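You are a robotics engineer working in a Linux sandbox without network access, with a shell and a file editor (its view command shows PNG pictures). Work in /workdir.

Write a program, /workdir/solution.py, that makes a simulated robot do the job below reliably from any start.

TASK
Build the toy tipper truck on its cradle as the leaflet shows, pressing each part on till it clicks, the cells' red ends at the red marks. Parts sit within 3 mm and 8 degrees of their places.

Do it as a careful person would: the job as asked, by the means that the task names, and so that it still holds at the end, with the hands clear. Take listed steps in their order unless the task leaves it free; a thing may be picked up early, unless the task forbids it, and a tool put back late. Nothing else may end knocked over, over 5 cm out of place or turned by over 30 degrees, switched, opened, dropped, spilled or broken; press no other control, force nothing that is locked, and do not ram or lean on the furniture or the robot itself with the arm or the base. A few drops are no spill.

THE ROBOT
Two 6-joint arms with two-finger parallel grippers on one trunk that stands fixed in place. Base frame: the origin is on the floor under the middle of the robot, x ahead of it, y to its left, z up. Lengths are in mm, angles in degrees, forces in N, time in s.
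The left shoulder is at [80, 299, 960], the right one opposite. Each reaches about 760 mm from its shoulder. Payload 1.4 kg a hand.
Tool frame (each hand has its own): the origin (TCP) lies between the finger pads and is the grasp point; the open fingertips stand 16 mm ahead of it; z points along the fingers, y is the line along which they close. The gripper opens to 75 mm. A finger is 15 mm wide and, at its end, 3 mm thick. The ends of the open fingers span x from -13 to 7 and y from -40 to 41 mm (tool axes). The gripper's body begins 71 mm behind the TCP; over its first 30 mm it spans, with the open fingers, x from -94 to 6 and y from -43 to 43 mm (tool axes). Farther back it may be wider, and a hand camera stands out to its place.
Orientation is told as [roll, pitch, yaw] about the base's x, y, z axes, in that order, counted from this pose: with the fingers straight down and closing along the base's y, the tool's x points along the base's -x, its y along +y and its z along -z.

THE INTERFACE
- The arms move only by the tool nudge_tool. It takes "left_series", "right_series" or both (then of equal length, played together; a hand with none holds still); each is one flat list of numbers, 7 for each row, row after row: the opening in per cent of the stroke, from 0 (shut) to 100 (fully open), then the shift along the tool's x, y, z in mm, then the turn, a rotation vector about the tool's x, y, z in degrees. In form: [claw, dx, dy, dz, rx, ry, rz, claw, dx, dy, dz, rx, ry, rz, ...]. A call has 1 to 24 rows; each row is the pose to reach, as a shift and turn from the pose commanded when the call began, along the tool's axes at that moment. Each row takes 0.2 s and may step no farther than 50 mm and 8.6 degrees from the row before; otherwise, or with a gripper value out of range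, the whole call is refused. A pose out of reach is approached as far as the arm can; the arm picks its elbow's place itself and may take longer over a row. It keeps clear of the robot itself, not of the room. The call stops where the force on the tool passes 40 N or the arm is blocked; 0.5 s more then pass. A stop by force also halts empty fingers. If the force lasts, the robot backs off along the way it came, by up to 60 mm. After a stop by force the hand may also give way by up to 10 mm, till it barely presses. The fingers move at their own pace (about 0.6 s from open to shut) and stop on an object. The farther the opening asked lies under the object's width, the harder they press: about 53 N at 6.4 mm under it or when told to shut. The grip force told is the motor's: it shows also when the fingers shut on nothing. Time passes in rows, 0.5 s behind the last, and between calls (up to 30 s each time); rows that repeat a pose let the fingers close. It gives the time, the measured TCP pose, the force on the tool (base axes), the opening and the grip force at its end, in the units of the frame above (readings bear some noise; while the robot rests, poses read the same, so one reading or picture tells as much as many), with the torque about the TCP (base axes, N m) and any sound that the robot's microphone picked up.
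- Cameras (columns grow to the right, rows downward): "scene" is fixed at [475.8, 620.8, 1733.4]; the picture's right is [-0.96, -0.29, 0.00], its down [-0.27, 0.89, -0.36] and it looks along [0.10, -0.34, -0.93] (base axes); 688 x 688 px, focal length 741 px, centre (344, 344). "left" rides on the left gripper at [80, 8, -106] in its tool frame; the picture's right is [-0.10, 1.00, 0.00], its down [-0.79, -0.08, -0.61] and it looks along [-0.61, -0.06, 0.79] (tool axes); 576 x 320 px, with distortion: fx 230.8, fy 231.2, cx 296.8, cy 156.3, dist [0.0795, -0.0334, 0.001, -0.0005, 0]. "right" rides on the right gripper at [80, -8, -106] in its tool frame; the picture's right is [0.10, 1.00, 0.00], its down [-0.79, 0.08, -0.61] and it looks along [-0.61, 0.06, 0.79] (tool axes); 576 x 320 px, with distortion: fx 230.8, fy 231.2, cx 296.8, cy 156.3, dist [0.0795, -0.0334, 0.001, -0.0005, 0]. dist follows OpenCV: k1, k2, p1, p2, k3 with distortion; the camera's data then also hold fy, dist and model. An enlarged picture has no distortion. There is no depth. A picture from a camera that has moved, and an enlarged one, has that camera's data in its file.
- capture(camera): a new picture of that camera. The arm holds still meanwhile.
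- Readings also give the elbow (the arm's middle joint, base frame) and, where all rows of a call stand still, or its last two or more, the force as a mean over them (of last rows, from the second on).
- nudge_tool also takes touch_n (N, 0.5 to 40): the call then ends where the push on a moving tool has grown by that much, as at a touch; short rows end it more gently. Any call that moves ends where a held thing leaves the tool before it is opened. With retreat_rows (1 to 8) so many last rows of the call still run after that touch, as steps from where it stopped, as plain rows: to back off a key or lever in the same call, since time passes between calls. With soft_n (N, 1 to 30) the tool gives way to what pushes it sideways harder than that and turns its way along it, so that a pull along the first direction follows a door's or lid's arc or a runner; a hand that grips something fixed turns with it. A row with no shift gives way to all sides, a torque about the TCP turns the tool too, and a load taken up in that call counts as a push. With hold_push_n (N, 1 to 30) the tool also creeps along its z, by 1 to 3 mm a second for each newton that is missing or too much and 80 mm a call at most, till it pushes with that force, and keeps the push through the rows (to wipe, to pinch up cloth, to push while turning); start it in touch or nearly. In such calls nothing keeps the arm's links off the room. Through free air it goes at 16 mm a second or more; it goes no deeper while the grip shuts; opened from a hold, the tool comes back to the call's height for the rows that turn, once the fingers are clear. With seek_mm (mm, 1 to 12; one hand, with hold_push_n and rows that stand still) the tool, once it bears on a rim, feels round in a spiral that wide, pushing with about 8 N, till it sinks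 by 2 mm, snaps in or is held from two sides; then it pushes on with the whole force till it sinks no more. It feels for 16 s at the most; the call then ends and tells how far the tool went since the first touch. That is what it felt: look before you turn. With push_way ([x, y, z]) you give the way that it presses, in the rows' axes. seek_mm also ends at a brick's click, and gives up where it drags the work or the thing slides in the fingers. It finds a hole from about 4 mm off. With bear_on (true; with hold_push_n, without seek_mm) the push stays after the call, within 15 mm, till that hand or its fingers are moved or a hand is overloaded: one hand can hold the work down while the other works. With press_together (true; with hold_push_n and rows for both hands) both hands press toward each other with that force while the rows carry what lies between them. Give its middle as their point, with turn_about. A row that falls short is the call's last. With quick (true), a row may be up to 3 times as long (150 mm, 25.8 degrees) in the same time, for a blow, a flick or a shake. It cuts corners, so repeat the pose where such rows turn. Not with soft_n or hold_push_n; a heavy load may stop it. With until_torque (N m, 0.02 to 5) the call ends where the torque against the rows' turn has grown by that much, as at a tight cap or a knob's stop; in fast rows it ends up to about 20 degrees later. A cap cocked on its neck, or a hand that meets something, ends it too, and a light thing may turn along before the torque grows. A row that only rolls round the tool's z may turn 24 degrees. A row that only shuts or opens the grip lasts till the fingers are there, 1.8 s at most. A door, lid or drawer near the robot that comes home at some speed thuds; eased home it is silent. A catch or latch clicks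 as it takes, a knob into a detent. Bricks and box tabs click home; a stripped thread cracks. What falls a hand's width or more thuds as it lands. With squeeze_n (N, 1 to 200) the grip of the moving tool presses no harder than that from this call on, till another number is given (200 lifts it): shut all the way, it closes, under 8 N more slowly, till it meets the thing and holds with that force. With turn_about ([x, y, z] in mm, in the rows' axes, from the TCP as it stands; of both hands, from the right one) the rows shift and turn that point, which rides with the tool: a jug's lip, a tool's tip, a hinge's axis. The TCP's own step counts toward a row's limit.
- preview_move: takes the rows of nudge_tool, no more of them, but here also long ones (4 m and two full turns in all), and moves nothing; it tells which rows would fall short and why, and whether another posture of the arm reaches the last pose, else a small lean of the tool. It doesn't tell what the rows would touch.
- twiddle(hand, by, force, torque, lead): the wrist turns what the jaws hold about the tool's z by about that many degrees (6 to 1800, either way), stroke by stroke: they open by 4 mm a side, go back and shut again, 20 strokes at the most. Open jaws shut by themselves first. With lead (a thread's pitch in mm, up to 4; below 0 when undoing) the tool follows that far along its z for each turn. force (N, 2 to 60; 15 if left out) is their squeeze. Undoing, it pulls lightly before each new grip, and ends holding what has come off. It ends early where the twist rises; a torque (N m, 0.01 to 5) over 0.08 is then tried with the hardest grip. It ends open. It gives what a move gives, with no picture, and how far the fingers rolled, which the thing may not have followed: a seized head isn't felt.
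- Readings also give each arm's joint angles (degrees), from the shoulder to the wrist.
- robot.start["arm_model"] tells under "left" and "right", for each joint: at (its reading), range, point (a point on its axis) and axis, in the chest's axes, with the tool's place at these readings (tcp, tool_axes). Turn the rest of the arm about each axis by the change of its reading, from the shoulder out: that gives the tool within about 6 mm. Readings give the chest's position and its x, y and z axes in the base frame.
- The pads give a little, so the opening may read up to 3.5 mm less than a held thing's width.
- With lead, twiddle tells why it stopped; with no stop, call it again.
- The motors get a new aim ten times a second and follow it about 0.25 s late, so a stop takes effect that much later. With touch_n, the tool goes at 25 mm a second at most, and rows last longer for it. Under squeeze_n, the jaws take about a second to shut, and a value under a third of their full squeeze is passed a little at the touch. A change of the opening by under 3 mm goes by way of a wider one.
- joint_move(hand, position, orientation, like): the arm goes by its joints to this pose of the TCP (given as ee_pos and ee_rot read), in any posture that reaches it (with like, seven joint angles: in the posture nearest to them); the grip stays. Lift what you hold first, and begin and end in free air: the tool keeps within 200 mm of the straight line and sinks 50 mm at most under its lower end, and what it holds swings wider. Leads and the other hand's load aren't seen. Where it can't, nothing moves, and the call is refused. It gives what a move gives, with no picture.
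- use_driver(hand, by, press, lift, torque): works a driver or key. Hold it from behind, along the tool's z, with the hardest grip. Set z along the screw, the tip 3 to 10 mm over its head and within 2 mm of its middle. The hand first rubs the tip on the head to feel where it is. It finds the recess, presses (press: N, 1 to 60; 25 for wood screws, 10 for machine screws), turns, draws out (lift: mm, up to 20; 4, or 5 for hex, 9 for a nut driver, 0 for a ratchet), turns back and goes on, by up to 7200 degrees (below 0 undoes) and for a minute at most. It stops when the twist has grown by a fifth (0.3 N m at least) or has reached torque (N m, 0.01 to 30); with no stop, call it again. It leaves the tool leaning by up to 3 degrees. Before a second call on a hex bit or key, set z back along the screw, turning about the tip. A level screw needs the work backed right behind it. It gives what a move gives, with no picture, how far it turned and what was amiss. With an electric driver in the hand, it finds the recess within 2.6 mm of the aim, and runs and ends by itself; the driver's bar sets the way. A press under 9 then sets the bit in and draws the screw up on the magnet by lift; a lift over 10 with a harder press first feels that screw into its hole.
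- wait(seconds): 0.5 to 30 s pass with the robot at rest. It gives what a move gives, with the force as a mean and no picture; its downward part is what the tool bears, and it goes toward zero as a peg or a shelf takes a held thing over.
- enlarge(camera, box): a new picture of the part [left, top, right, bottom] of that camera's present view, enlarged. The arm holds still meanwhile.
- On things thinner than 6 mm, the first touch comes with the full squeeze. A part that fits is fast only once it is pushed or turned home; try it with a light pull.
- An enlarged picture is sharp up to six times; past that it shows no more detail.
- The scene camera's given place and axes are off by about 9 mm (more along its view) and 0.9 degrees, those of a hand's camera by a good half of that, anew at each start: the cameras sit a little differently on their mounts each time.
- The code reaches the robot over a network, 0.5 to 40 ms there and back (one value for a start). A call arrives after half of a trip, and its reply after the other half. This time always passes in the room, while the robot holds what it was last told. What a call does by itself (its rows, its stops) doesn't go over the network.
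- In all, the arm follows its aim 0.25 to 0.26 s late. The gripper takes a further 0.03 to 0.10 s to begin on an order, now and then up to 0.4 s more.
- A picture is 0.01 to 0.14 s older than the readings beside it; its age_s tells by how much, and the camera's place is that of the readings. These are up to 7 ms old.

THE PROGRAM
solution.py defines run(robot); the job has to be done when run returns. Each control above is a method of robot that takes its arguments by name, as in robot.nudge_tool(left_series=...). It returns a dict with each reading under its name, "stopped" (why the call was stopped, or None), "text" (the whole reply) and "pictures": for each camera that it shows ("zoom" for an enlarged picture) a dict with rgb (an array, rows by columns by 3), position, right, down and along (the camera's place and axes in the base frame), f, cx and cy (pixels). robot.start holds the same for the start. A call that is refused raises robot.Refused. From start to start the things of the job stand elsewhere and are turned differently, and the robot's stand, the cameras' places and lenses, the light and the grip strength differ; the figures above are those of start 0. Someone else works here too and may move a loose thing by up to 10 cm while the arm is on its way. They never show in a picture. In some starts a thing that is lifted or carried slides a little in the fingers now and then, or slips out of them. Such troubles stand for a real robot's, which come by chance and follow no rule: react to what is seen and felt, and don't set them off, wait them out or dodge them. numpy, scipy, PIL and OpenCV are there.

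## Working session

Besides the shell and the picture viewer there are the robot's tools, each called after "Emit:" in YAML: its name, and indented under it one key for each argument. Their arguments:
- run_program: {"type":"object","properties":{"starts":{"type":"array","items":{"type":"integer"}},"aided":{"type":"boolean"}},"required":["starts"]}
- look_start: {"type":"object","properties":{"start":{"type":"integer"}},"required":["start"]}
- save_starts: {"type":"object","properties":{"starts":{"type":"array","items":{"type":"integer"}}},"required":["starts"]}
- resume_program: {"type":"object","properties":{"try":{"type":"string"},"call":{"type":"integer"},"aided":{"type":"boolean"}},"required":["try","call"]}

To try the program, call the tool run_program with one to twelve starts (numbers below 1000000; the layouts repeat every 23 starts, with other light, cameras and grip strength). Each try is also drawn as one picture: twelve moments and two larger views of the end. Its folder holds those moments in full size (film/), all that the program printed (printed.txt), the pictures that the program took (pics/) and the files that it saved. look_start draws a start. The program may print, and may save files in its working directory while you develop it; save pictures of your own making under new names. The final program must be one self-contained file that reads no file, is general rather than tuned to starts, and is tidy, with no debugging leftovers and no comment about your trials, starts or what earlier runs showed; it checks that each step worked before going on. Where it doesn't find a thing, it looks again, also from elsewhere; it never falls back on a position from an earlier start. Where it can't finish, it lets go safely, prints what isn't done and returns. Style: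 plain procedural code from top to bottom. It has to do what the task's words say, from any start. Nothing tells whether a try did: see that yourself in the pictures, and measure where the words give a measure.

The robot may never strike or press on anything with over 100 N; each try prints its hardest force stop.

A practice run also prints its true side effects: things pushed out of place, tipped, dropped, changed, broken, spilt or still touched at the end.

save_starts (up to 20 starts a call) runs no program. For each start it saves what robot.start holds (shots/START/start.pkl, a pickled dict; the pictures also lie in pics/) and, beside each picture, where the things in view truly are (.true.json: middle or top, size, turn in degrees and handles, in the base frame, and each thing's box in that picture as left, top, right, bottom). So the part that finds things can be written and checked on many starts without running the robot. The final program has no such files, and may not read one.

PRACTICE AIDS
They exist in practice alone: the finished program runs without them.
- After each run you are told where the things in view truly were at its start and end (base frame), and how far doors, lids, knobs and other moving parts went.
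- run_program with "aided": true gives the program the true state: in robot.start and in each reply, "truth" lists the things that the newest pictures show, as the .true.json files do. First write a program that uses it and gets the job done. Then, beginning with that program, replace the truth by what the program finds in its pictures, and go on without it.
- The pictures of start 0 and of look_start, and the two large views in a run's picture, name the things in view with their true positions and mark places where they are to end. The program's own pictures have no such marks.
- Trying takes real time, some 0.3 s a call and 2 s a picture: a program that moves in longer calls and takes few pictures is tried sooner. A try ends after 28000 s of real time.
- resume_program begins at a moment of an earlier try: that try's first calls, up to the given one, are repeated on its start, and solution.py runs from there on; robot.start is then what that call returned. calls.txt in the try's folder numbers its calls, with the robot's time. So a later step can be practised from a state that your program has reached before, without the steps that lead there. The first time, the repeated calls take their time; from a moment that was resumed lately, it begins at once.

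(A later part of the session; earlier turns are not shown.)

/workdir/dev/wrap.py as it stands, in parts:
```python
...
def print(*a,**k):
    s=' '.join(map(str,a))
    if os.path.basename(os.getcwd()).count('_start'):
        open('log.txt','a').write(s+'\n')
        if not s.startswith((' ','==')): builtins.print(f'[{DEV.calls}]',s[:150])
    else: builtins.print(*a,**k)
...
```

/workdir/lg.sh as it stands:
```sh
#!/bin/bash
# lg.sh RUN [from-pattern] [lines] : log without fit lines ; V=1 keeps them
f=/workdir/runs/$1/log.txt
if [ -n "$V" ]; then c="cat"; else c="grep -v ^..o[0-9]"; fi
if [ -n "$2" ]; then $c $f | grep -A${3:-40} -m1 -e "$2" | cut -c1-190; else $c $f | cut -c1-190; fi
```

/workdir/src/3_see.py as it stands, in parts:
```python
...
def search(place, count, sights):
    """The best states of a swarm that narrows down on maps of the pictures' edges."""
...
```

```bash
cd /workdir; V=1 ./lg.sh 035_start11 'CK wheel3' 110; 
```

```text
== CK wheel3 call 455 clock 825.1 real 1623
 choose_grip[459] wheel at [269.2  19.3  27.5] h 1 up [0. 0. 1.]: N [-0. -4. -5.] az 90 tilt 28 lie (0, 0) 
  o203 locate share 0.45 n 247 d [ 3.1  4.8  1.4  0.7  0.  -0.9] 2.8s
 grasp[464] False width 60.2  16s
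 choose_grip[464] wheel at [272.2  24.2  27.5] h -180 up [ 0. -0.  1.]: N [ 0. -3. -5.] az -90 tilt 32 lie None 
  o204 locate share 0.63 n 194 d [ 0.1  0.3  1.4  0.5 -0.  -0.3] 0.7s
  o205 locate share 0.61 n 215 d [ 0.5 -0.8  0.8 -0.2  0.2 -0.4] 1.3s
 grasp[473] True width 42.5 in hand [ 0.4  0.  -0.7  0.  -0.   0. ] q [ 42.8  38.7 102.1   2.8  90.    1.8] 17s
  o206 locate share 0.55 n 256 d [ 0.1 -0.2  0.5 -0.5 -0.   0. ] 1.6s
  o207 locate share 0.56 n 257 d [ 0.  -0.4  0.6 -0.5  0.1  0.1] 3.4s
  o208 locate_hand share 0.42 n 899 d [-0.1  0.3 -0.1 -0.2  0.2 -0.1] 1.2s
  o209 locate_truck share 0.42 n 907 d [-0.  -0.  -0.   0.   0.  -0.1] 0.7s
  o210 locate share 0.58 n 180 d [ 0.  -0.   0.1  0.  -0.  -0.1] 0.5s
  o211 locate share 0.58 n 180 d [ 0.1 -0.   0.1  0.  -0.1 -0.3] 1.0s
  o212 locate_hand share 0.47 n 1042 d [-0.  -0.2  0.1 -0.1  0.  -0. ] 0.9s
  o213 locate_truck share 0.46 n 1043 d [-0. -0. -0.  0.  0. -0.] 0.7s
  o214 locate share 0.52 n 143 d [-0.  -0.  -0.  -0.1 -0.   0. ] 0.6s
  o215 locate share 0.51 n 143 d [-0.  -0.  -0.1 -0.3 -0.   0.1] 0.7s
  o216 locate_hand share 0.48 n 1018 d [-1.2 -0.9  0.9  0.  -0.   0.1] 1.5s
  o217 locate_truck share 0.49 n 1019 d [-0. -0. -0.  0.  0. -0.] 1.7s
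  o218 locate share 0.53 n 134 d [-0.1 -0.  -0.  -0.2  0.   0. ] 0.6s
  o219 locate share 0.54 n 134 d [-0.1 -0.4  0.  -0.6  0.1  0.2] 1.1s
  o220 locate_hand share 0.51 n 1014 d [ 0.1 -0.3  0.2 -0.1 -0.  -0. ] 2.3s
  o221 locate_truck share 0.51 n 1014 d [ 0.  -0.1 -0.   0.   0.  -0.1] 3.3s
  o222 locate share 0.54 n 157 d [ 0.1 -0.1  0.   0.2 -0.  -0.1] 0.5s
  o223 locate share 0.55 n 157 d [ 0.1 -0.2  0.1  0.3 -0.1 -0.2] 0.9s
  o224 locate_hand share 0.51 n 1094 d [ 0.1  0.2 -0.2 -0.  -0.  -0.1] 0.9s
  o225 locate_truck share 0.49 n 1095 d [-0.  -0.  -0.   0.   0.  -0.1] 0.8s
 offer[498] 23 calls aside [0. 0. 0.] miss [-0.  -0.2  0.8  0.1  0.1 -0. ] q [ 11.4  68.7  40.5  33.6  82.9 -32.3] 96s
 go_in[499] off [-0.5  1.3  1.1] 
 press[500] F [ 0.  -3.  -0.3] off [-1.7 -4.1 -0.2 -0.6 -0.2  0.2] read [-1.6  3.8  0. ] 
 press[501] F [ 0.  -6.  -0.6] off [-2.1 -3.7  3.4 -0.8  0.2  0.7] read [-0.8  6.7  1.2] 
 press[502] F [  0. -10.  -1.] off [-2.8 -5.6  4.9 -1.   0.   1.2] read [1.5 7.  3.6] 
 press[503] F [  0.  -14.   -1.4] off [-3.7 -8.7  6.6 -1.4 -0.4  1.6] read [ 2.  10.   3.4] 
 press_home[503] clicked False read [ 2.  10.   3.4] 
  o226 locate share 0.42 n 94 d [-0.  0. -0. -0. -0. -0.] 0.8s
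  o227 locate share 0.43 n 95 d [-0.2  0.9 -0.3 -0.  -0.1 -0. ] 1.8s
  o228 how_far_out share 0.27 n 965 d [ -2.8 -11.8  -1.    2.   -0.1   1.1] 1.8s
 how_far_out[504] 3.9 
  o229 locate_hand share 0.28 n 861 d [-1.5 -1.1 -0.6  0.1 -0.2  0.6] 1.2s
  o230 locate_truck share 0.42 n 882 d [-0.   0.4  0.  -0.  -0.   0.6] 0.8s
  o231 locate share 0.61 n 124 d [ 0.2  2.1 -0.2 -0.6  0.  -1.9] 2.3s
 review[510] lost False off [ 0.6  2.2 -0.2 -0.6  0.  -2.4] 11s
 choose_grip[510] wheel at [-61.7  40.5  49.4] h 177 up [0.2 0.  1. ]: N [ 0. -3. -5.] az -90 tilt 32 lie None 
  o232 locate share 0.67 n 125 d [ 2.3  1.8 -0.9  0.   1.6 -0.4] 0.8s
 grasp[514] False width 53.4  
 choose_grip[514] wheel at [-59.4  42.2  49.4] h -3 up [-0.3 -0.   1. ]: N [ 0.  3. -5.] az 90 tilt 28 lie (0, 0) 
  o233 locate share 0.54 n 145 d [ 0.7 -0.5 -1.  -0.1 -0.5  0. ] 1.6s
  o234 locate share 0.49 n 134 d [ 1.5  0.1 -1.8 -0.1  2.4  0.7] 1.0s
  o235 locate share 0.52 n 125 d [-0.7 -1.3 -2.5  0.4  0.9  0.9] 2.1s
  o236 locate share 0.49 n 131 d [ 1.9  0.9 -2.1  0.4 -0.8 -0.4] 1.0s
  o237 locate share 0.53 n 121 d [-2.1 -0.9 -2.9 -0.   1.1  0.1] 1.4s
 grasp[547] True width 42.2 in hand [3.7 0.  1.4 0.  0.5 0. ] q [ 12.7  64.9  47.6  31.3  88.7 -33.6] 99s
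  o238 locate share 0.26 n 299 d [ 0.  -0.2 -0.2 -0.2 -0.   0.1] 0.7s
  o239 locate share 0.29 n 300 d [ 0.1 -0.9 -0.  -0.8  0.   0.2] 1.0s
  o240 locate share 0.46 n 324 d [ 0.4  0.4 -0.1  0.3 -0.4  0.1] 0.5s
  o241 locate share 0.47 n 325 d [ 0.5  0.5 -0.   0.3 -0.7  0.2] 0.8s
 go_in[557] off [-2.7  0.4 -0.4] 
 press[558] F [ 0.  0. -2.] off [-1.1 -0.7 -2.4 -0.1  0.6  0.2] read [-0.9  0.1  4.2] 
 set_down[561] (0, 0) tool N [  31.1 -179.5   61.1] az -138 tilt 30 40s
 choose_grip[561] wheel at [  37.  -173.9   22. ] h 132 up [0. 0. 1.]: N [ 0.  -5.5 -5. ] az -90 tilt 40 lie None 
  o242 locate share 0.52 n 233 d [-3.1 -0.8  0.2  0.3 -0.3  1.3] 1.1s
 grasp[569] False width 60.3  15s
 choose_grip[569] wheel at [  33.8 -174.8   22. ] h -47 up [0. 0. 1.]: N [ 0.  -5.5 -5. ] az -90 tilt 40 lie None 
  o243 locate share 0.56 n 230 d [ 1.5  0.1 -0.9  0.1 -0.2 -0.6] 1.7s
  o244 locate share 0.28 n 211 d [-1.5 -2.  -2.5 -0.1  0.1  0.3] 1.6s
wheel: the wheel isn't where it was
 changes [20905, 1724, 518]
 spot_fallen[588] ['1.01 [  31. -175.   22.] [0. 0. 1.]', '0.98 [  31. -175.   22.] [0. 0. 1.]']
 spot_fallen[589] ['0.64 [281.  17.  29.] [-0.   0.6  0.8]', '0.57 [243.  17.  29.] [0.  0.6 0.8]']
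  o245 locate_hand share 0.09 n 598 d [ 0.5 -0.4 -1.2 -0.3 -0.1 -0.3] 1.0s
 look_over N [  81.9 -144.1  106.2] az 80 tilt -14
 spot_fallen[596] ['0.42 [ 45. -74.  22.] [0. 0. 1.]', '0.39 [ 44. -72.  22.] [0. 0. 1.]']
  o0 second 0.91 [  38. -173.   22.] [0. 0. 1.] h 133
  o0 second 0.88 [  38. -173.   22.] [0. 0. 1.] h -47
  o0 second 0.88 [  38. -173.   22.] [0. 0. 1.] h -47
  o0 second 0.59 [124. -38.  25.] [0.  0.5 0.9] h 3
  o0 second 0.83 [137. -29.  27.] [0.  0.3 0.9] h -90
  o0 second 0.72 [ 126. -167.   26.] [0.  0.3 1. ] h -92
  o0 second 0.37 [130. -22.  27.] [-0.1  0.6  0.8] h -102
  o0 second 0.45 [ 106. -163.   23.] [-0.   0.4  0.9] h -96
  o0 second 0.89 [ 45. -74.  22.] [0. 0. 1.] h -87
  o0 second 0.93 [ 44. -67.  22.] [0. 0. 1.] h 94
  o0 second 0.22 [ 76. -54.  86.] [0.  0.3 0.9] h 2
  o0 second -0.18 [-13.  -8.  88.] [-0.   0.7  0.7] h -12
  o0 second 0.71 [ 46. -67.  57.] [-0.  0.  1.] h 95
  o0 second -0.14 [-30.  -1.  85.] [0.  0.7 0.8] h -12
 make_sure[596] 1.93 [  38. -173.   22.] up [0. 0. 1.] 72s
  SEEK[596] wheel lost False at [  37.8 -172.6   22. ] up [0. 0. 1.] h 133 218s TRUE [((30.0, -175.0, 22.0), 133, 90), ((37.0, -43.0, 54.0), 92, 91), ((112.0, -41.0, 56.0), 92, 89), ((116.0,
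== CK seek597 call 597 clock 1130.0 real 2249
 choose_grip[597] wheel at [  37.8 -172.6   22. ] h 133 up [0. 0. 1.]: N [ 0.  -5.5 -5. ] az -90 tilt 40 lie None 
  o246 locate share 0.52 n 234 d [-4.3 -2.1 -0.   0.2 -0.3  0.3] 1.2s
 grasp[601] False width 60.0  
 choose_grip[601] wheel at [  33.4 -174.7   22. ] h -47 up [0. 0. 1.]: N [ 0.  -5.5 -5. ] az -90 tilt 40 lie None 
  o247 locate share 0.53 n 230 d [ 2.  -0.1 -1.1  0.  -0.1 -0.7] 1.4s
  o248 locate share 0.31 n 213 d [-0.5 -0.8 -2.1  0.2 -0.4  0.2] 0.8s
  o249 locate_hand share 0.00 n 0 d [0. 0. 0. 0. 0. 0.] 0.1s
wheel: the wheel isn't where it was
 changes [20927, 1734, 514]
 spot_fallen[622] ['1.01 [  31. -175.   22.] [0. 0. 1.]', '1.00 [  31. -175.   22.] [0. 0. 1.]']
 spot_fallen[623] ['0.63 [282.  14.  28.] [-0.   0.6  0.8]', '0.59 [243.  17.  29.] [0.  0.6 0.8]']
  o250 locate_hand share 0.08 n 667 d [ 3.8 -2.2 -5.8 -1.2 -0.7 -0.7] 1.4s
 look_over N [  82.7 -145.1  105.4] az 80 tilt -14
 spot_fallen[630] ['0.42 [109. -13.  25.] [0. 0. 1.]', '0.39 [ 44. -77.  22.] [0. 0. 1.]']
  o0 second 0.89 [  38. -173.   22.] [0. 0. 1.] h 133
  o0 second 0.86 [  38. -173.   22.] [0. 0. 1.] h -47
  o0 second 0.87 [  38. -173.   22.] [0. 0. 1.] h -47
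  o0 second 0.32 [123. -36.  25.] [0.  0.4 0.9] h 4
  o0 second 0.85 [ 126. -157.   26.] [0.  0.3 1. ] h -90
  o0 second 0.60 [128. -37.  25.] [0.  0.3 1. ] h -100
  o0 second 0.36 [130. -22.  27.] [-0.1  0.5  0.8] h -103
```

```bash
cd /workdir; V=1 ./lg.sh 035_start6 'CK wheel3' 120; ./lg.sh 035_start4; tail -12 runs/035_start4/calls.txt | cut -c1-200
```

```text
== CK wheel3 call 474 clock 878.6 real 1813
 choose_grip[479] wheel at [270.3  19.5  27.5] h 1 up [0. 0. 1.]: N [-0. -4. -5.] az 90 tilt 28 lie (0, 0) 
  o237 locate share 0.45 n 241 d [ 3.   2.4  1.6  0.5 -0.  -1.7] 1.2s
 grasp[484] False width 59.5  12s
 choose_grip[484] wheel at [273.3  22.   27.5] h 179 up [-0. -0.  1.]: N [ 0. -8. -5.] az -90 tilt 48 lie None 
  o238 locate share 0.59 n 218 d [-0.9  0.8  3.2  0.2 -0.  -0. ] 0.7s
  o239 locate share 0.61 n 194 d [ 1.7 -0.7  2.1 -0.5 -0.1  0.1] 0.8s
 grasp[493] True width 42.5 in hand [ 0.1  0.   0.   0.   0.6 -0. ] q [ 39.   38.9 114.6 -19.4  83.7  -4.5] 16s
  o240 locate share 0.64 n 214 d [ 0.  -0.1  0.9 -0.4  0.   0. ] 0.4s
  o241 locate share 0.65 n 214 d [-0.  -0.4  1.1  0.3  0.3  0.2] 1.3s
  o242 locate_hand share 0.36 n 789 d [-2.   1.5  0.2  0.1  0.5  0.1] 1.5s
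  o243 locate_truck share 0.38 n 681 d [ 0.1 -0.5 -0.   0.   0.  -0.3] 0.6s
  o244 locate share 0.61 n 60 d [ 0.1  0.   0.  -0.   0.   0. ] 0.5s
  o245 locate share 0.63 n 61 d [ 0.1  0.4 -0.4 -1.9  0.1 -0. ] 0.7s
  o246 locate_hand share 0.42 n 870 d [ 0.3 -0.1 -0.4 -0.2  0.1 -0.1] 0.9s
  o247 locate_truck share 0.49 n 816 d [ 0.4 -0.5 -0.   0.   0.  -0.5] 0.8s
  o248 locate share 0.03 n 40 d [ 0.  -0.  -0.1  0.1 -0.   0. ] 0.5s
  o249 locate share 0.06 n 33 d [-0.1  0.1 -4.9  5.7 -0.1 -0.1] 0.6s
  o250 locate share 0.10 n 30 d [-0.1 -0.  -6.8  3.3 -0.1 -0. ] 0.6s
wheel: the wheel doesn't show in the fingers
  o251 locate_hand share 0.44 n 781 d [ 0.7  0.5  0.4 -0.  -0.2  0.2] 1.7s
  o252 locate_truck share 0.50 n 638 d [-0.  -0.1 -0.  -0.  -0.   0.1] 0.8s
  o253 locate share 0.00 n 0 d [-0.  0.  0. -0.  0. -0.] 0.2s
  o254 locate share 0.00 n 0 d [-0.  0.  0. -0.  0. -0.] 0.1s
  o255 locate share 0.00 n 0 d [-0.  0.  0. -0.  0. -0.] 0.2s
wheel: the wheel doesn't show in the fingers
  o256 locate_hand share 0.45 n 748 d [ 0.7 -0.4 -0.8 -0.2 -0.2  0.2] 2.4s
  o257 locate_truck share 0.51 n 623 d [-0. -0. -0. -0. -0.  0.] 1.2s
  o258 locate share 0.00 n 0 d [-0.  0.  0.  0.  0. -0.] 0.1s
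  o259 locate share 0.00 n 0 d [-0.  0.  0.  0.  0. -0.] 0.2s
  o260 locate share 0.00 n 0 d [-0.  0.  0.  0.  0. -0.] 0.2s
wheel: the wheel doesn't show in the fingers
  o261 locate share 0.65 n 213 d [-0.1 -0.1 -0.  -0.   0.1 -0. ] 0.6s
  o262 locate share 0.65 n 213 d [-0.1 -0.2  0.   0.2  0.4  0.1] 1.0s
 go_in[530] off [2.1 2.  4.1] 
 press[531] F [ 0.  0. -2.] off [ 2.7  2.   2.5  0.6  0.2 -0.1] read [-0.3 -1.1  4.7] 
 set_down[534] (0, 0) tool N [189.8 -22.1  68. ] az 90 tilt 49 31s
 choose_grip[534] wheel at [188.2 -33.3  27.5] h -180 up [-0.  0.  1.]: N [ 0.  -5.5 -5. ] az -90 tilt 48 lie None 
  o263 locate share 0.62 n 222 d [1.7 3.5 4.3 0.1 0.2 0.7] 3.4s
  o264 locate share 0.65 n 183 d [ 2.1 -0.4  2.6 -0.6  0.2  0. ] 2.2s
 grasp[543] True width 42.8 in hand [-0.3  0.  -0.2  0.   0.7 -0. ] q [ 26.5  33.6 123.3 -20.1  76.2 -11.8] 20s
  o265 locate share 0.66 n 213 d [-0.1  0.4  0.1  0.2  0.1 -0. ] 1.1s
  o266 locate share 0.66 n 225 d [-0.   0.4  0.1  0.7  0.5 -0.1] 1.6s
  o267 locate_hand share 0.43 n 789 d [-0.6  0.4 -0.2 -0.1  0.   0.4] 2.7s
  o268 locate_truck share 0.47 n 686 d [-0.  -0.  -0.  -0.  -0.   0.1] 1.1s
  o269 locate share 0.22 n 68 d [ 0.   0.  -0.1  0.  -0.   0. ] 0.5s
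  o270 locate share 0.22 n 68 d [ 0.   0.5 -0.1 -0.3  0.   0. ] 0.5s
  o271 locate share 0.24 n 67 d [ 0.1  1.7 -0.2 -1.   0.   0. ] 0.6s
  o272 locate_hand share 0.45 n 980 d [-2.2  2.5  6.8  0.7  0.7 -0. ] 4.2s
  o273 locate_truck share 0.52 n 889 d [-0.1  0.4  0.  -0.  -0.   0.1] 2.9s
  o274 locate share 0.00 n 0 d [ 0.  0. -0.  0.  0. -0.] 0.4s
  o275 locate share 0.00 n 0 d [ 0.  0. -0.  0.  0. -0.] 0.4s
  o276 locate share 0.00 n 0 d [ 0.  0. -0.  0.  0. -0.] 0.4s
wheel: the wheel doesn't show in the fingers
  o277 locate_hand share 0.40 n 760 d [ 3.3 -5.2 -7.  -1.1 -0.8 -0. ] 1.6s
  o278 locate_truck share 0.48 n 655 d [ 0.  -0.2 -0.   0.   0.  -0.1] 0.7s
  o279 locate share 0.66 n 66 d [-0. -0. -0. -0. -0. -0.] 0.6s
  o280 locate share 0.69 n 66 d [-0.  -0.7 -0.2 -1.2 -0.   0. ] 0.6s
  o281 locate_hand share 0.55 n 860 d [ 0.2 -0.2 -0.3 -0.1  0.  -0. ] 0.8s
  o282 locate_truck share 0.57 n 831 d [ 0.  -0.  -0.   0.   0.  -0.1] 0.6s
  o283 locate share 0.00 n 0 d [-0.  0. -0. -0. -0.  0.] 0.1s
  o284 locate share 0.00 n 0 d [-0.  0. -0. -0. -0.  0.] 0.1s
  o285 locate share 0.00 n 0 d [-0.  0. -0. -0. -0.  0.] 0.1s
wheel: the wheel doesn't show in the fingers
  o286 locate_hand share 0.46 n 813 d [ 0.9  0.5  0.4 -0.  -0.1  0. ] 1.1s
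  o287 locate_truck share 0.51 n 675 d [-0.  -0.1 -0.  -0.  -0.   0. ] 1.1s
  o288 locate share 0.39 n 21 d [ 0.  0.  0. -0. -0.  0.] 1.1s
  o289 locate share 0.42 n 21 d [ 0.1  0.1  0.  -0.1 -0.   0.1] 1.9s
  o290 locate_hand share 0.56 n 908 d [ 0.  -0.1 -0.  -0.1  0.  -0. ] 2.1s
  o291 locate_truck share 0.59 n 845 d [ 0. -0. -0.  0.  0. -0.] 1.0s
  o292 locate share 0.00 n 0 d [-0.  0.  0.  0. -0. -0.] 0.1s
  o293 locate share 0.00 n 0 d [-0.  0.  0.  0. -0. -0.] 0.1s
  o294 locate share 0.00 n 0 d [-0.  0.  0.  0. -0. -0.] 0.1s
wheel: the wheel doesn't show in the fingers
  o295 locate share 0.62 n 214 d [-0.  -0.7 -0.1 -0.2  0.  -0.1] 0.3s
  o296 locate share 0.66 n 219 d [ 0.  -1.5  0.2  1.3  0.3 -0.2] 0.6s
 go_in[590] off [1.3 0.6 4.9] 
 press[591] F [ 0.  0. -2.] off [ 0.7  0.2  4.2  0.4 -0.   0.1] read [ 2.6 -4.   7.8] 
 set_down[594] (0, 0) tool N [189.  -26.   71.1] az 91 tilt 49 36s
 choose_grip[594] wheel at [188.2 -33.3  27.5] h -180 up [-0.  0.  1.]: N [ 0.  -5.5 -5. ] az -90 tilt 48 lie None 
  o297 locate share 0.58 n 217 d [ 2.6  2.9  5.6  0.4 -0.4 -1.3] 1.3s
  o298 locate share 0.54 n 180 d [ 0.5 -1.3  3.7 -0.4 -0.  -0.4] 1.6s
 grasp[603] True width 42.8 in hand [-0.4  0.  -1.   0.   0.2  0. ] q [ 26.   33.  124.  -19.3  75.  -13.5] 15s
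  o299 locate share 0.65 n 213 d [-0.1 -0.1 -0.2  0.   0.  -0. ] 1.2s
  o300 locate share 0.65 n 225 d [-0.1 -0.3 -0.1  0.3  0.1 -0.2] 1.3s
  o301 locate_hand share 0.47 n 796 d [-1.9 -1.  -0.3  0.  -0.   0.3] 1.4s
  o302 locate_truck share 0.51 n 670 d [-0.1 -0.1 -0.  -0.  -0.   0.1] 0.7s
  o303 locate share 0.36 n 21 d [-0.  0. -0.  0. -0. -0.] 0.8s
  o304 locate share 0.40 n 26 d [ 0.  -0.   0.1  0.8 -0.1 -0.1] 0.9s
  o305 locate_hand share 0.57 n 846 d [-0.1 -0.4  0.  -0.  -0.   0. ] 1.8s
  o306 locate_truck share 0.58 n 810 d [-0.1 -0.1 -0.  -0.  -0.   0.1] 1.6s
  o307 locate share 0.15 n 17 d [-0.  -0.   0.1 -0.   0.  -0. ] 0.6s
  o308 locate share 0.25 n 24 d [ 0.  -0.   0.7  2.6  0.  -0.3] 1.1s
  o309 locate_hand share 0.56 n 873 d [-0.4 -0.2  0.2  0.   0.1 -0. ] 1.6s
  o310 locate_truck share 0.59 n 821 d [ 0.  -0.1 -0.   0.   0.  -0.1] 0.8s
  o311 locate share 0.48 n 60 d [ 0.1  0.  -0.3 -0.2 -0.   0. ] 1.5s
  o312 locate share 0.58 n 47 d [ 0.1  0.2 -0.5 -1.6 -0.1  0.3] 1.4s
  o313 locate_hand share 0.54 n 940 d [ 0.2  0.3  0.   0.1 -0.  -0. ] 1.9s
  o314 locate_truck share 0.56 n 896 d [ 0.   0.1  0.   0.   0.  -0. ] 1.4s
 offer[617] 12 calls aside [0. 0. 0.] miss [ 0.6  0.   0.5  1.6 -0.1 -0.2] q [  6.   69.5  44.7  27.3  66.6 -33.8] 65s
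 go_in[618] off [2.  5.7 2.5] 
 press[619] F [ 0.  -3.  -0.3] off [ 0.4 -3.1  5.  -0.7 -0.4  0.1] read [ 2.3  0.2 -0.6] 
 press[620] F [ 0.  -6.  -0.6] off [ 0.1  0.5  7.7 -0.4 -0.1  0.3] read [-1.7  5.8  2.9] 
 press_home[620] clicked False read [-1.7  5.8  2.9] 
  o315 locate share 0.53 n 44 d [-0.   0.  -0.1 -0.  -0.  -0. ] 0.8s
  o316 locate share 0.65 n 38 d [-0.   1.1 -0.3 -1.4 -0.1  0.1] 1.1s
  o317 how_far_out share 0.47 n 989 d [-1.8 -1.8 -0.8 -0.2  0.1  0.9] 4.4s
 how_far_out[621] 11.9 9s
  o318 locate share 0.38 n 17 d [ 0.  0.  0. -0. -0.  0.] 1.2s
  o319 locate share 0.54 n 32 d [-0.   0.   0.2  1.5 -0.  -0.2] 1.1s
  o320 locate_hand share 0.53 n 831 d [ 2.   2.  -0.3  0.1  0.1 -0.3] 2.0s
  o321 locate_truck share 0.56 n 795 d [ 0.1  0.1  0.   0.   0.  -0.1] 1.8s
  o322 locate share 0.50 n 50 d [-0.  -0.   0.1 -0.1  0.  -0. ] 0.5s
  o323 locate share 0.49 n 44 d [-0.  -0.1  0.1 -0.4 -0.   0. ] 0.6s
  o324 locate_hand share 0.51 n 964 d [-1.8 -1.5  0.5 -0.  -0.1  0.3] 1.1s
  o325 locate_truck share 0.56 n 899 d [-0.  -0.2 -0.  -0.  -0.   0. ] 0.9s
  o326 locate share 0.52 n 51 d [-0.   0.  -0.1 -0.  -0.  -0. ] 1.1s
  o327 locate share 0.56 n 57 d [-0.   0.1 -0.1 -0.  -0.2 -0.1] 1.2s
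  o328 locate_hand share 0.53 n 957 d [-0.5 -0.5 -0.1 -0.   0.   0. ] 2.1s
  o329 locate_truck share 0.56 n 901 d [ 0.  -0.1 -0.   0.   0.  -0. ] 1.8s
 offer[628] 6 calls aside [-0.5  0.   1.1] miss [-0.3 -0.7 -0.5 -0.3 -0.6 -0.1] q [  5.7  66.9  50.5  22.2  65.7 -33.7] 47s
 spot cell 1.69 [ 173.1 -161.8] h -0
 spot cell 1.75 [ 173.  -123.3] h 0
 spot bed 1.54 [-195.7   16.8] h -10
 spot cab 1.23 [-135.1  -81.9] h 2
 spot cover 1.63 [-170.6 -193.4] h 167
 spot beacon 1.37 [-193.7  -71.5] h 0
 spot axle 1.32 [  80.8 -211.9] h 82
 spot chassis 1.43 [  9.7 -79.7] h -1
 spot wheel 1.32 [269.3  19.2] h 0
 spot wheel 1.39 [188.8  19.2] h 0
 spot wheel 1.25 [188.9 -41. ] h 0
 spot wheel 1.21 [269.5 -41.1] h -0
 spot gearbox 1.29 [ -59.8 -200.2] h 79
  [38] stopped in row 20 (left hand): the arm was blocked; the commanded pose is now the measured one
stopped in row 20 (left hand): the arm was blocked; the commanded pose is now the measured one
Not fitted: chassis, axle, gearbox, cell, cell, cover, wheel, wheel, wheel, wheel, cab, bed, beacon
30 83.2 s enlarge
31 86.8 s nudge_tool
32 87.5 s joint_move
33 87.6 s enlarge
34 92.4 s nudge_tool
35 94.5 s nudge_tool
36 95.3 s joint_move
37 95.3 s enlarge
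38 101.3 s nudge_tool
39 106.0 s nudge_tool
40 107.6 s nudge_tool
41 108.3 s joint_move
```

```bash
cd /workdir; cat > /tmp/wh.py <<'E'
import re,glob,sys
for f in sorted(sum([glob.glob(f'/workdir/runs/{p}*/log.txt') for p in sys.argv[1:]],[])):
    run=f.split('/')[-2];cur=None;out=''
    for l in open(f):
        m=re.match(r' choose_grip\[\d+\] (\w+)',l)
        if m: cur=m.group(1);tilt=re.search(r'tilt (-?\d+)',l).group(1)
        if cur!='wheel': continue
        m=re.match(r' offer\[(\d+)\].*q \[ *([-\d.]+) +([-\d.]+) +([-\d.]+)',l)
        if m:
            if out: print(out)
            q=[float(x) for x in m.groups()[1:]];k=('far' if q[2]<62 else 'near')+('R' if (q[0]<14.5 if q[2]<62 else q[2]<80) else 'F')
            out=f'{k:5s} {run[1:3]}/{run[9:]:2s} t{tilt} e{q[2]:.0f}'
        if not out: continue
        m=re.match(r' go_in\[\d+\] off \[(.*?)\]',l)
        if m: out+=' in('+' '.join(m.group(1).split())+')'
        if 'heard' in l: out+=' *'+l.split('heard:')[1].strip()
        m=re.match(r' press\[\d+\] F \[(.*?)\] off \[(.*?)\] read \[(.*?)\]',l)
        if m: out+=f" F{abs(float(m.group(1).split()[1])):.0f}({' '.join(m.group(2).split()[:3])}|{abs(float(m.group(3).split()[1])):.0f})"
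        m=re.match(r' how_far_out\[\d+\] ([\d.]+)',l)
        if m: out+=' OUT '+m.group(1)
        if l.startswith(('== CK',' review',' set_down')): print(out);out=''
    if out: print(out)
E
python3 /tmp/wh.py 033 034 035 | sort -s -k1,1
```

```text
farF  33/28 t28 e49
farF  33/28 t28 e48
farF  33/9  t24 e57 in(-0.5 0.2 0.5) F3(0.1 -7.5 -0.7|5) *snap F6(0.4 -4.5 -1.1|6)
farF  34/1  t24 e50 in(-0.3 0.7 1.1) F3(0.3 -3.1 -0.8|2) *snap F6(0.8 -6.3 -0.5|7)
farF  34/51 t32 e60
farF  34/51 t32 e59 in(0.3 0.3 0.1) F3(-0.1 -4.4 -0.8|4) *snap F6(-0.3 -3.8 -0.8|8)
farF  35/10 t24 e44 in(0.4 0.7 0.9) F3(-0.4 -8. -0.2|5) *snap F6(0.7 -4.8 -0.4|6)
farF  35/11 t24 e54 in(-1.4 1.1 1.4) F3(-0.7 -1.3 -0.2|2) *snap F6(-0.4 -7.4 -1.3|5)
farF  35/2  t24 e47 in(-1.1 2.2 3.4) F3(0.1 -9.1 1.|1) *snap F6(0. -3.9 1.5|8)
farF  35/6  t24 e48 in(-0.9 0.7 1.2) F3(-0.9 -1.5 0.7|6) *snap F6(0.3 -7.9 -0.4|8)
farF  35/7  t24 e48 in(-1.1 1.2 1.3) F3(-0.6 -2.1 -0.2|4) *snap F6(0.2 -7.8 -0.8|6)
farF  35/8  t24 e53 in(0. 1.5 2.4) F3(-1.1 -0.6 3.7|5) *snap F6(-1.5 -8.6 1.4|5)
farR  33/9  t40 e44 in(-0.4 1.9 3.3) F3(-1.2 -5.7 0.9|0) *snap F6(-2.7 -4.9 3.1|8)
farR  34/1  t40 e48 in(-0.4 1.1 2.) F3(-2.1 -2.1 1.4|4) *snap F6(-3. -6.7 0.1|5)
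farR  34/51 t40 e43
farR  35/10 t40 e40 in(-0.8 1.2 3.7) F3(-2.4 -1.7 5.3|4) F6(-3.2 -0. 6.3|8) OUT 9.7
farR  35/10 t40 e40 in(-0.3 1.3 2.8) F3(-1. -0.2 3.9|6) F6(-1.6 0.1 3.9|5) OUT 9.6
farR  35/10 t40 e40 in(0.5 0.6 0.8) F3(-1.1 -1.1 1.|7) F6(-2.3 -6.4 1.1|6) *snap F10(-2.4 -5.4 1.3|11)
farR  35/11 t32 e40 in(-0.5 1.3 1.1) F3(-1.7 -4.1 -0.2|4) F6(-2.1 -3.7 3.4|7) F10(-2.8 -5.6 4.9|7) F14(-3.7 -8.7 6.6|10) OUT 3.9
farR  35/2  t40 e39 in(0.8 0.7 0.6) F3(-1.7 -4.1 0.2|5) F6(-2.7 -5.3 3.|3) *snap F10(-2.5 -7.1 1.9|10)
farR  35/6  t32 e61 in(0.4 -1.5 0.4) F3(-0.5 6.2 2.1|1) *snap F6(-0.8 1.6 1.4|9)
farR  35/6  t48 e45 in(2. 5.7 2.5) F3(0.4 -3.1 5.|0) F6(0.1 0.5 7.7|6) OUT 11.9
farR  35/6  t48 e50 in(2. 4.4 3.6) F3(1. -0.8 6.6|4) F6(-0.1 0. 8.4|5) OUT 13.1 in(0. -0.8 6.9) F0(1.4 -0.8 5.1|1)
farR  35/7  t40 e43 in(-0.6 0.3 1.7) F3(-1.4 -1.2 2.1|2) F6(-3. -0.3 3.|7) OUT 7.6
farR  35/7  t40 e42 in(0.5 1.6 0.7) F3(-0.7 -2.9 -0.1|0) F6(-3.5 -2.9 0.2|7) F10(-3.1 -4.1 2.4|10) *snap, pop F14(-3.7 -9.2 0.5|14) OUT 0.8
farR  35/8  t44 e46 in(-1.3 1. 3.3) F3(-3.2 -0.3 4.7|5) F6(-4.3 0.1 5.3|8) OUT 10.1
farR  35/8  t44 e58 in(0.6 1.7 0.8) F3(-1. -3. -1.7|3) *snap F6(-2.3 -7.1 -1.9|6)
nearF 33/28 t32 e98 in(-0.2 -0.3 0.6) F3(0.1 7.1 1.8|2) *snap F6(1. 3.3 2.4|10)
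nearF 33/9  t36 e105 in(1.1 -2.1 -0.3) F3(2. 7.3 1.5|0) *snap F6(2.2 1.3 2.2|7)
nearF 34/1  t36 e105 in(0.2 -0.9 0.) F3(0.9 6.2 1.|3) *snap F6(1.3 1.7 1.4|9)
nearF 34/51 t32 e98 in(0.5 -0.4 -0.2) *snap F3(0.7 7.3 3.3|2)
nearF 35/10 t36 e103 in(-0.6 -1.4 -0.7) F3(0.4 5.7 0.8|1) *snap F6(0.6 2.5 0.8|8)
nearF 35/11 t36 e107 in(-0.3 -1. -1.) F3(0.6 0.6 0.3|2) *snap F6(1.3 7.5 3.1|4)
nearF 35/2  t36 e103 in(0.1 -0.5 -0.3) F3(1.3 6.4 1.6|3) *snap F6(0.6 1.7 1.4|9)
nearF 35/6  t36 e100 in(0.7 -1.6 0.8) F3(0.8 6.4 1.7|2) *snap F6(0.8 2.8 1.5|8)
nearF 35/7  t36 e104 in(0.2 -0.1 0.2) F3(0.4 4.9 0.9|2) *snap F6(0.9 1.8 0.4|9)
nearF 35/8  t36 e105 in(0.4 -0.7 -0.8) F3(1. 0.4 0.|4) *snap F6(1.1 6.5 1.3|6)
nearR 33/1  t32 e70 in(0.5 -2.3 -1.2) F3(-0.1 1.4 0.5|4) *snap F6(-0.5 7.4 2.7|4)
nearR 33/28 t32 e67
nearR 33/28 t32 e65 in(16.5 -9.7 -18.9) F3(14.4 4.4 -18.7|0) F6(15.5 -0.1 -18.8|7) in(-0.4 -1. -1.5) F0(0.5 -3.1 -4.2|1)
nearR 33/9  t32 e68 in(0.5 -1.1 -1.2) F3(0.7 0.1 -0.6|5) F6(1.1 0. -0.1|8) OUT 8.4 *snap
nearR 34/1  t32 e70 in(0.7 -1.7 -1.1) F3(0.3 0.5 0.7|4) F6(0.3 -0. 1.2|8) OUT 7.9 *snap
nearR 34/51 t32 e67
nearR 34/51 t32 e67
nearR 34/51 t32 e67 in(-0.7 0.1 0.3) F3(0. 8. 2.1|2) *snap F6(0.4 4. 2.5|7)
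nearR 35/10 t32 e67 in(0.3 -0.3 -0.2) F3(0.1 6.6 0.8|4) *snap F6(-0.2 2.8 1.6|9)
nearR 35/11 t32 e71 in(0.4 -1.3 -0.4) F3(-0.3 1. 0.7|5) *snap F6(0.4 6.7 2.1|7)
nearR 35/2  t32 e66 in(0. -1. -0.8) F3(0.1 6.3 0.8|3) *snap F6(-0.4 2. 1.3|8)
nearR 35/7  t32 e68 in(-0. -1.3 -0.1) F3(0.9 6.7 1.3|2) *snap F6(0.8 2.3 1.8|9)
nearR 35/8  t32 e70 in(0.1 -0.4 -0.5) F3(0.2 7.9 2.5|3) *snap F6(1.3 3.3 2.5|6)
```

```bash
cd /workdir; wc -l src/*.py; cat src/0_head.py src/4_arm.py
```

```text
   73 src/0_head.py
   99 src/1_shapes.py
  196 src/2_parts.py
  267 src/3_see.py
  187 src/4_arm.py
  129 src/5_look.py
  252 src/6_plan.py
  276 src/7_survey.py
  340 src/8_job.py
   60 src/9_run.py
 1879 total
"""Builds the toy tipper truck on its cradle with the left arm.

Lengths are in mm and angles in degrees. Places are told in the cradle's frame: the origin lies on the
table under the cradle's middle, x points to the truck's front, y to the leaflet and z up.
"""
import re
from contextlib import suppress
from itertools import product
from types import SimpleNamespace

import cv2
import numpy as np
from scipy.spatial import ConvexHull, cKDTree
from scipy.spatial.transform import Rotation

# ---------------------------------------------------------------- poses (4 x 4 matrices)


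def shift(x=0.0, y=0.0, z=0.0):
    pose = np.eye(4)
    pose[:3, 3] = x, y, z
    return pose


def turn(x=0.0, y=0.0, z=0.0):
    pose = np.eye(4)
    pose[:3, :3] = Rotation.from_euler("xyz", [x, y, z], degrees=True).as_matrix()
    return pose


def from_axes(origin, *axes):
    pose = shift(*origin)
    pose[:3, :3] = Rotation.from_matrix(np.transpose(axes)).as_matrix()
    return pose


def from_six(six):
    """Pose from a shift and a rotation vector."""
    pose = shift(*six[:3])
    pose[:3, :3] = cv2.Rodrigues(np.radians(np.array(six[3:], float)))[0]
    return pose


def to_six(pose):
    return np.concatenate([pose[..., :3, 3], Rotation.from_matrix(pose[..., :3, :3]).as_rotvec(degrees=True)], -1)


def inv(pose):
    return np.linalg.inv(pose)


def apply(pose, points):
    places = pose[:3, 3] if pose.ndim == 2 else pose[:, None, :3, 3]
    return np.asarray(points, float) @ np.swapaxes(pose[..., :3, :3], -1, -2) + places


def gap(goal, pose):
    """The shift and the turn that take a pose to a goal, along the axes that both are told in."""
    return np.concatenate([(goal - pose)[..., :3, 3], to_six(goal @ inv(pose))[..., 3:]], -1)


def heading(pose):
    return np.degrees(np.arctan2(pose[1, 0], pose[0, 0]))


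def wrap(angle, period=360):
    return (angle + period / 2) % period - period / 2


def length(vector):
    return np.linalg.norm(vector, axis=-1)


# ---------------------------------------------------------------- the arm

JOINTS = [0, 1, 3, 4, 5, 6]
STIFFNESS = np.array([80, 80, 80, 10, 10, 10])  # N m for each radian
SLIDING = np.array([0.2, 0.95, 0.7, 0.55, 0.33, 0.3])  # how far friction holds a moving joint behind its command
STICKING = np.array([0.3, 1.2, 1.25, 0.9, 0.5, 0.45])  # and a resting one
STROKE = 75
DOWN = np.array([0.0, 0, -1])


class Trouble(Exception):
    """A step went otherwise than it should."""


def make_arm(start, side):
    model = start["arm_model"][side]
    chest = np.subtract(start[side + "_ee_pos"], model["tcp"])
    points, axes = np.array(model["point"])[JOINTS] + chest, np.array(model["axis"])[JOINTS]
    axes /= length(axes)[:, None]
    twists = np.zeros((6, 4, 4))
    twists[:, :3, :3], twists[:, :3, 3] = np.cross(np.eye(3), axes[:, None]), np.cross(points, axes)
    return SimpleNamespace(points=points, axes=axes, twists=twists, at=np.array(model["at"])[JOINTS],
                           limits=np.array(model["range"])[JOINTS].T,
                           tool=from_axes(model["tcp"] + chest, *model["tool_axes"]))


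def forward(arm, joints):
    """Tool poses in the base frame for joint angles, and how the tool shifts and turns with each joint."""
    angles = np.radians(joints - arm.at)[..., None, None]
    links = np.eye(4) + np.sin(angles) * arm.twists + (1 - np.cos(angles)) * (arm.twists @ arm.twists)
    for k in range(1, 6):
        links[..., k, :, :] = links[..., k - 1, :, :] @ links[..., k, :, :]
    poses = links[..., 5, :, :] @ arm.tool
    axes, points = ((links[..., :3, :3] @ v[..., None])[..., 0] for v in (arm.axes, arm.points))
    levers = poses[..., None, :3, 3] - points - links[..., :3, 3]
    return poses, np.swapaxes(np.concatenate([np.radians(np.cross(axes, levers)), axes], -1), -1, -2)


def solve(arm, goals, joints):
    """Joint angles for tool poses in the base frame, and how far they keep from the joints' ends."""
    weights = np.array([1, 1, 1, 3, 3, 3])
    joints = np.broadcast_to(joints, goals.shape[:-2] + (6,))
    for _ in range(22):
        poses, rates = forward(arm, joints)
        miss, rates = gap(goals, poses) * weights, rates * weights[:, None]
        if length(miss).max() < 0.01:
            break
        across = np.swapaxes(rates, -1, -2)
        step = np.linalg.solve(across @ rates + 0.02 * np.eye(6), across @ miss[..., None])[..., 0]
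        joints = joints + step * np.minimum(1, 30 / abs(step).max(-1, keepdims=True).clip(1e-9))
        joints[..., 2], joints[..., 5] = joints[..., 2].clip(18), wrap(joints[..., 5])
    room = np.minimum(joints - arm.limits[0] - [0, 0, 20, 0, 8, 0], arm.limits[1] - [0, 0, 0, 0, 8, 0] - joints)
    return joints, np.where(length(miss) < 0.1, room.min(-1), -99)


def tool_pose(job, joints=None, errors=None):
    """Where the tool truly is. errors: of the six joint readings, of the base's pose and of the tool's."""
    errors = job.errors if errors is None else errors
    read = forward(job.arm, (job.joints if joints is None else joints) + errors[:6])[0]
    return from_six(errors[6:12]) @ job.base @ read @ from_six(errors[12:])


def reach(job, goals, near=None):
    """The joint readings at which the tool truly has these poses, and the room left in the joints."""
    goals = inv(from_six(job.errors[6:12]) @ job.base) @ goals @ inv(from_six(job.errors[12:]))
    if near is None:
        near = np.tile([0.0, 40, 70, 40, 90, 0], goals.shape[:-2] + (1,))
        outward = goals[..., :3, 3] - 150 * goals[..., :3, 2] - job.arm.points[0]
        near[..., 0] = -np.degrees(np.arctan2(outward[..., 1], outward[..., 0]))
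    joints, room = solve(job.arm, goals, near)
    return joints - job.errors[:6], room


def take_readings(job, reply):
    read = shift(*reply["left_ee_pos"]) @ turn(*reply["left_ee_rot"]) @ turn(y=180)
    joints = np.array(reply["left_joint angles"])[JOINTS]
    job.joints = solve(job.arm, read, joints)[0] if abs(joints[2] - 14) > 8 else joints
    job.width, job.reply = reply["left_width"], reply
    job.force = job.base[:3, :3] @ reply.get("left_mean force", reply["left_wrist_force"])


def send(job, commands, touching=False, **options):
    """Play joint commands as rows, with more rows put in where the steps are long."""
    rows = []
    for last, command in zip([job.command] + list(commands), commands):
        step = to_six(inv(forward(job.arm, last)[0]) @ forward(job.arm, command)[0])
        count = int(max(length(step[:3]) / 35, length(step[3:]) / 6.5, abs(command - last).max() / 6)) + 1
        rows += list(np.linspace(last, command, count + 1)[1:].clip(job.arm.limits[0] + 1, job.arm.limits[1] - 1))
    for first in range(0, len(rows), 20):
        part = np.array(rows[first:first + 20])
        steps = to_six(inv(forward(job.arm, job.command)[0]) @ forward(job.arm, part)[0])
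        series = np.c_[np.full(len(part), np.clip(100 * job.opening / STROKE, 0, 100)), steps]
        take_readings(job, job.robot.nudge_tool(left_series=series.ravel().tolist(), **options))
        job.command = part[-1]
        check_reply(job, touching)


def listen(job, reply):
    """Keep track of whether the part in work has clicked home, and of whether it came off again."""
    for sound in re.findall(r"\b(snap|pop)\b", reply["text"]):
        job.clicked = sound == "snap"


def check_reply(job, touching=False):
    """A lost part is trouble, and so is a stop, unless the hand was meant to touch something."""
    listen(job, job.reply)
    if job.reply["stopped"]:
        job.command = job.joints
    if job.held and ("left the tool" in str(job.reply["stopped"]) or job.width < job.held_width / 3):
        thing, job.held = job.held, None
        thing.pose, thing.lost = tool_pose(job) @ job.in_hand, True
        raise Trouble(f"the {thing.name} left the fingers")
    if job.reply["stopped"] and not touching:
        raise Trouble(job.reply["stopped"])


def jump(job, joints):
    """Go to joint angles through free air. Afterwards the commanded pose is known exactly."""
    pose = forward(job.arm, joints)[0] @ turn(y=180)
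    angles = Rotation.from_matrix(pose[:3, :3]).as_euler("xyz", degrees=True)
    try:
        take_readings(job, job.robot.joint_move(hand="left", position=pose[:3, 3].tolist(), orientation=angles.tolist(),
                                                like=np.insert(joints, 2, 0).tolist()))
    except job.robot.Refused:
        return send(job, [joints])
    job.command = joints
    check_reply(job)


def leads(job, path):
    """How far the commands must run ahead of a path for the joints to follow it in spite of friction."""
    lead, result = (job.command - job.joints).clip(-STICKING, STICKING), []
    turned = job.joints
    for joints in path:
        moving = abs(joints - turned) > 0.04
        lead = np.where(moving, np.sign(joints - turned) * SLIDING, lead)
        turned = np.where(moving, joints, turned)
        result.append(lead)
    return np.array(result)


def follow(job, path, **options):
    send(job, path + leads(job, path), **options)


def line(job, start, goal, near, step):
    """Joint angles along the straight way from one tool pose to another, as far as it lies within reach."""
    way = to_six(inv(start) @ goal)
    count = int(max(length(way[:3]), 4 * length(way[3:])) / step) + 1
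    joints, room = reach(job, np.array([start @ from_six(way * (k + 1) / count) for k in range(count)]), near)
    if room[-1] < -3.5:
        raise Trouble("the hand can't reach there")
    return joints[room >= -3.5]


def glide(job, goal):
    follow(job, line(job, tool_pose(job), goal, job.joints, 10))


def settle(job, goal, way, across, along):
    """Come to a pose along a way, anew and with a corrected lead till it is met that well across and along it.
    Joints that would stick take a run-up first. Gives the lead of the commands over the joints."""
    path = line(job, shift(*-way * [12, 12, 26]) @ goal, goal, job.joints, 7)
    motion = path[-1] - path[0]
    sense = np.where(abs(motion) > 0.1, np.sign(motion), 1)
    run_up = path[0] - sense * (2.4 * STICKING - abs(motion)).clip(0)
    lead = 0.8 * SLIDING * sense
    for gain, leeway in ((0.6, 1), (0.4, 1.2), (0.3, 1.4), (0.3, 1.8), (0.3, 2.2), (0, 1)):
        send(job, np.vstack([path[0], run_up, run_up, path[0], path]) + lead)
        miss = gap(goal, tool_pose(job))[:3]
        if length(np.cross(miss, way)) < across * leeway and abs(miss @ way) < along * leeway:
            break
        lead = lead + gain * (path[-1] - job.joints).clip(-STICKING, STICKING)
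    return lead


def jaws(job, opening, **options):
    job.opening = opening
    send(job, [job.command], **options)


def push_lead(job, joints, force):
    """How far the commands must run ahead of the soft joints for the tool to push with a force."""
    rates = np.degrees(forward(job.arm, joints)[1][:3]) / 1000
    return np.degrees(rates.T @ job.base[:3, :3].T @ force / STIFFNESS)
```

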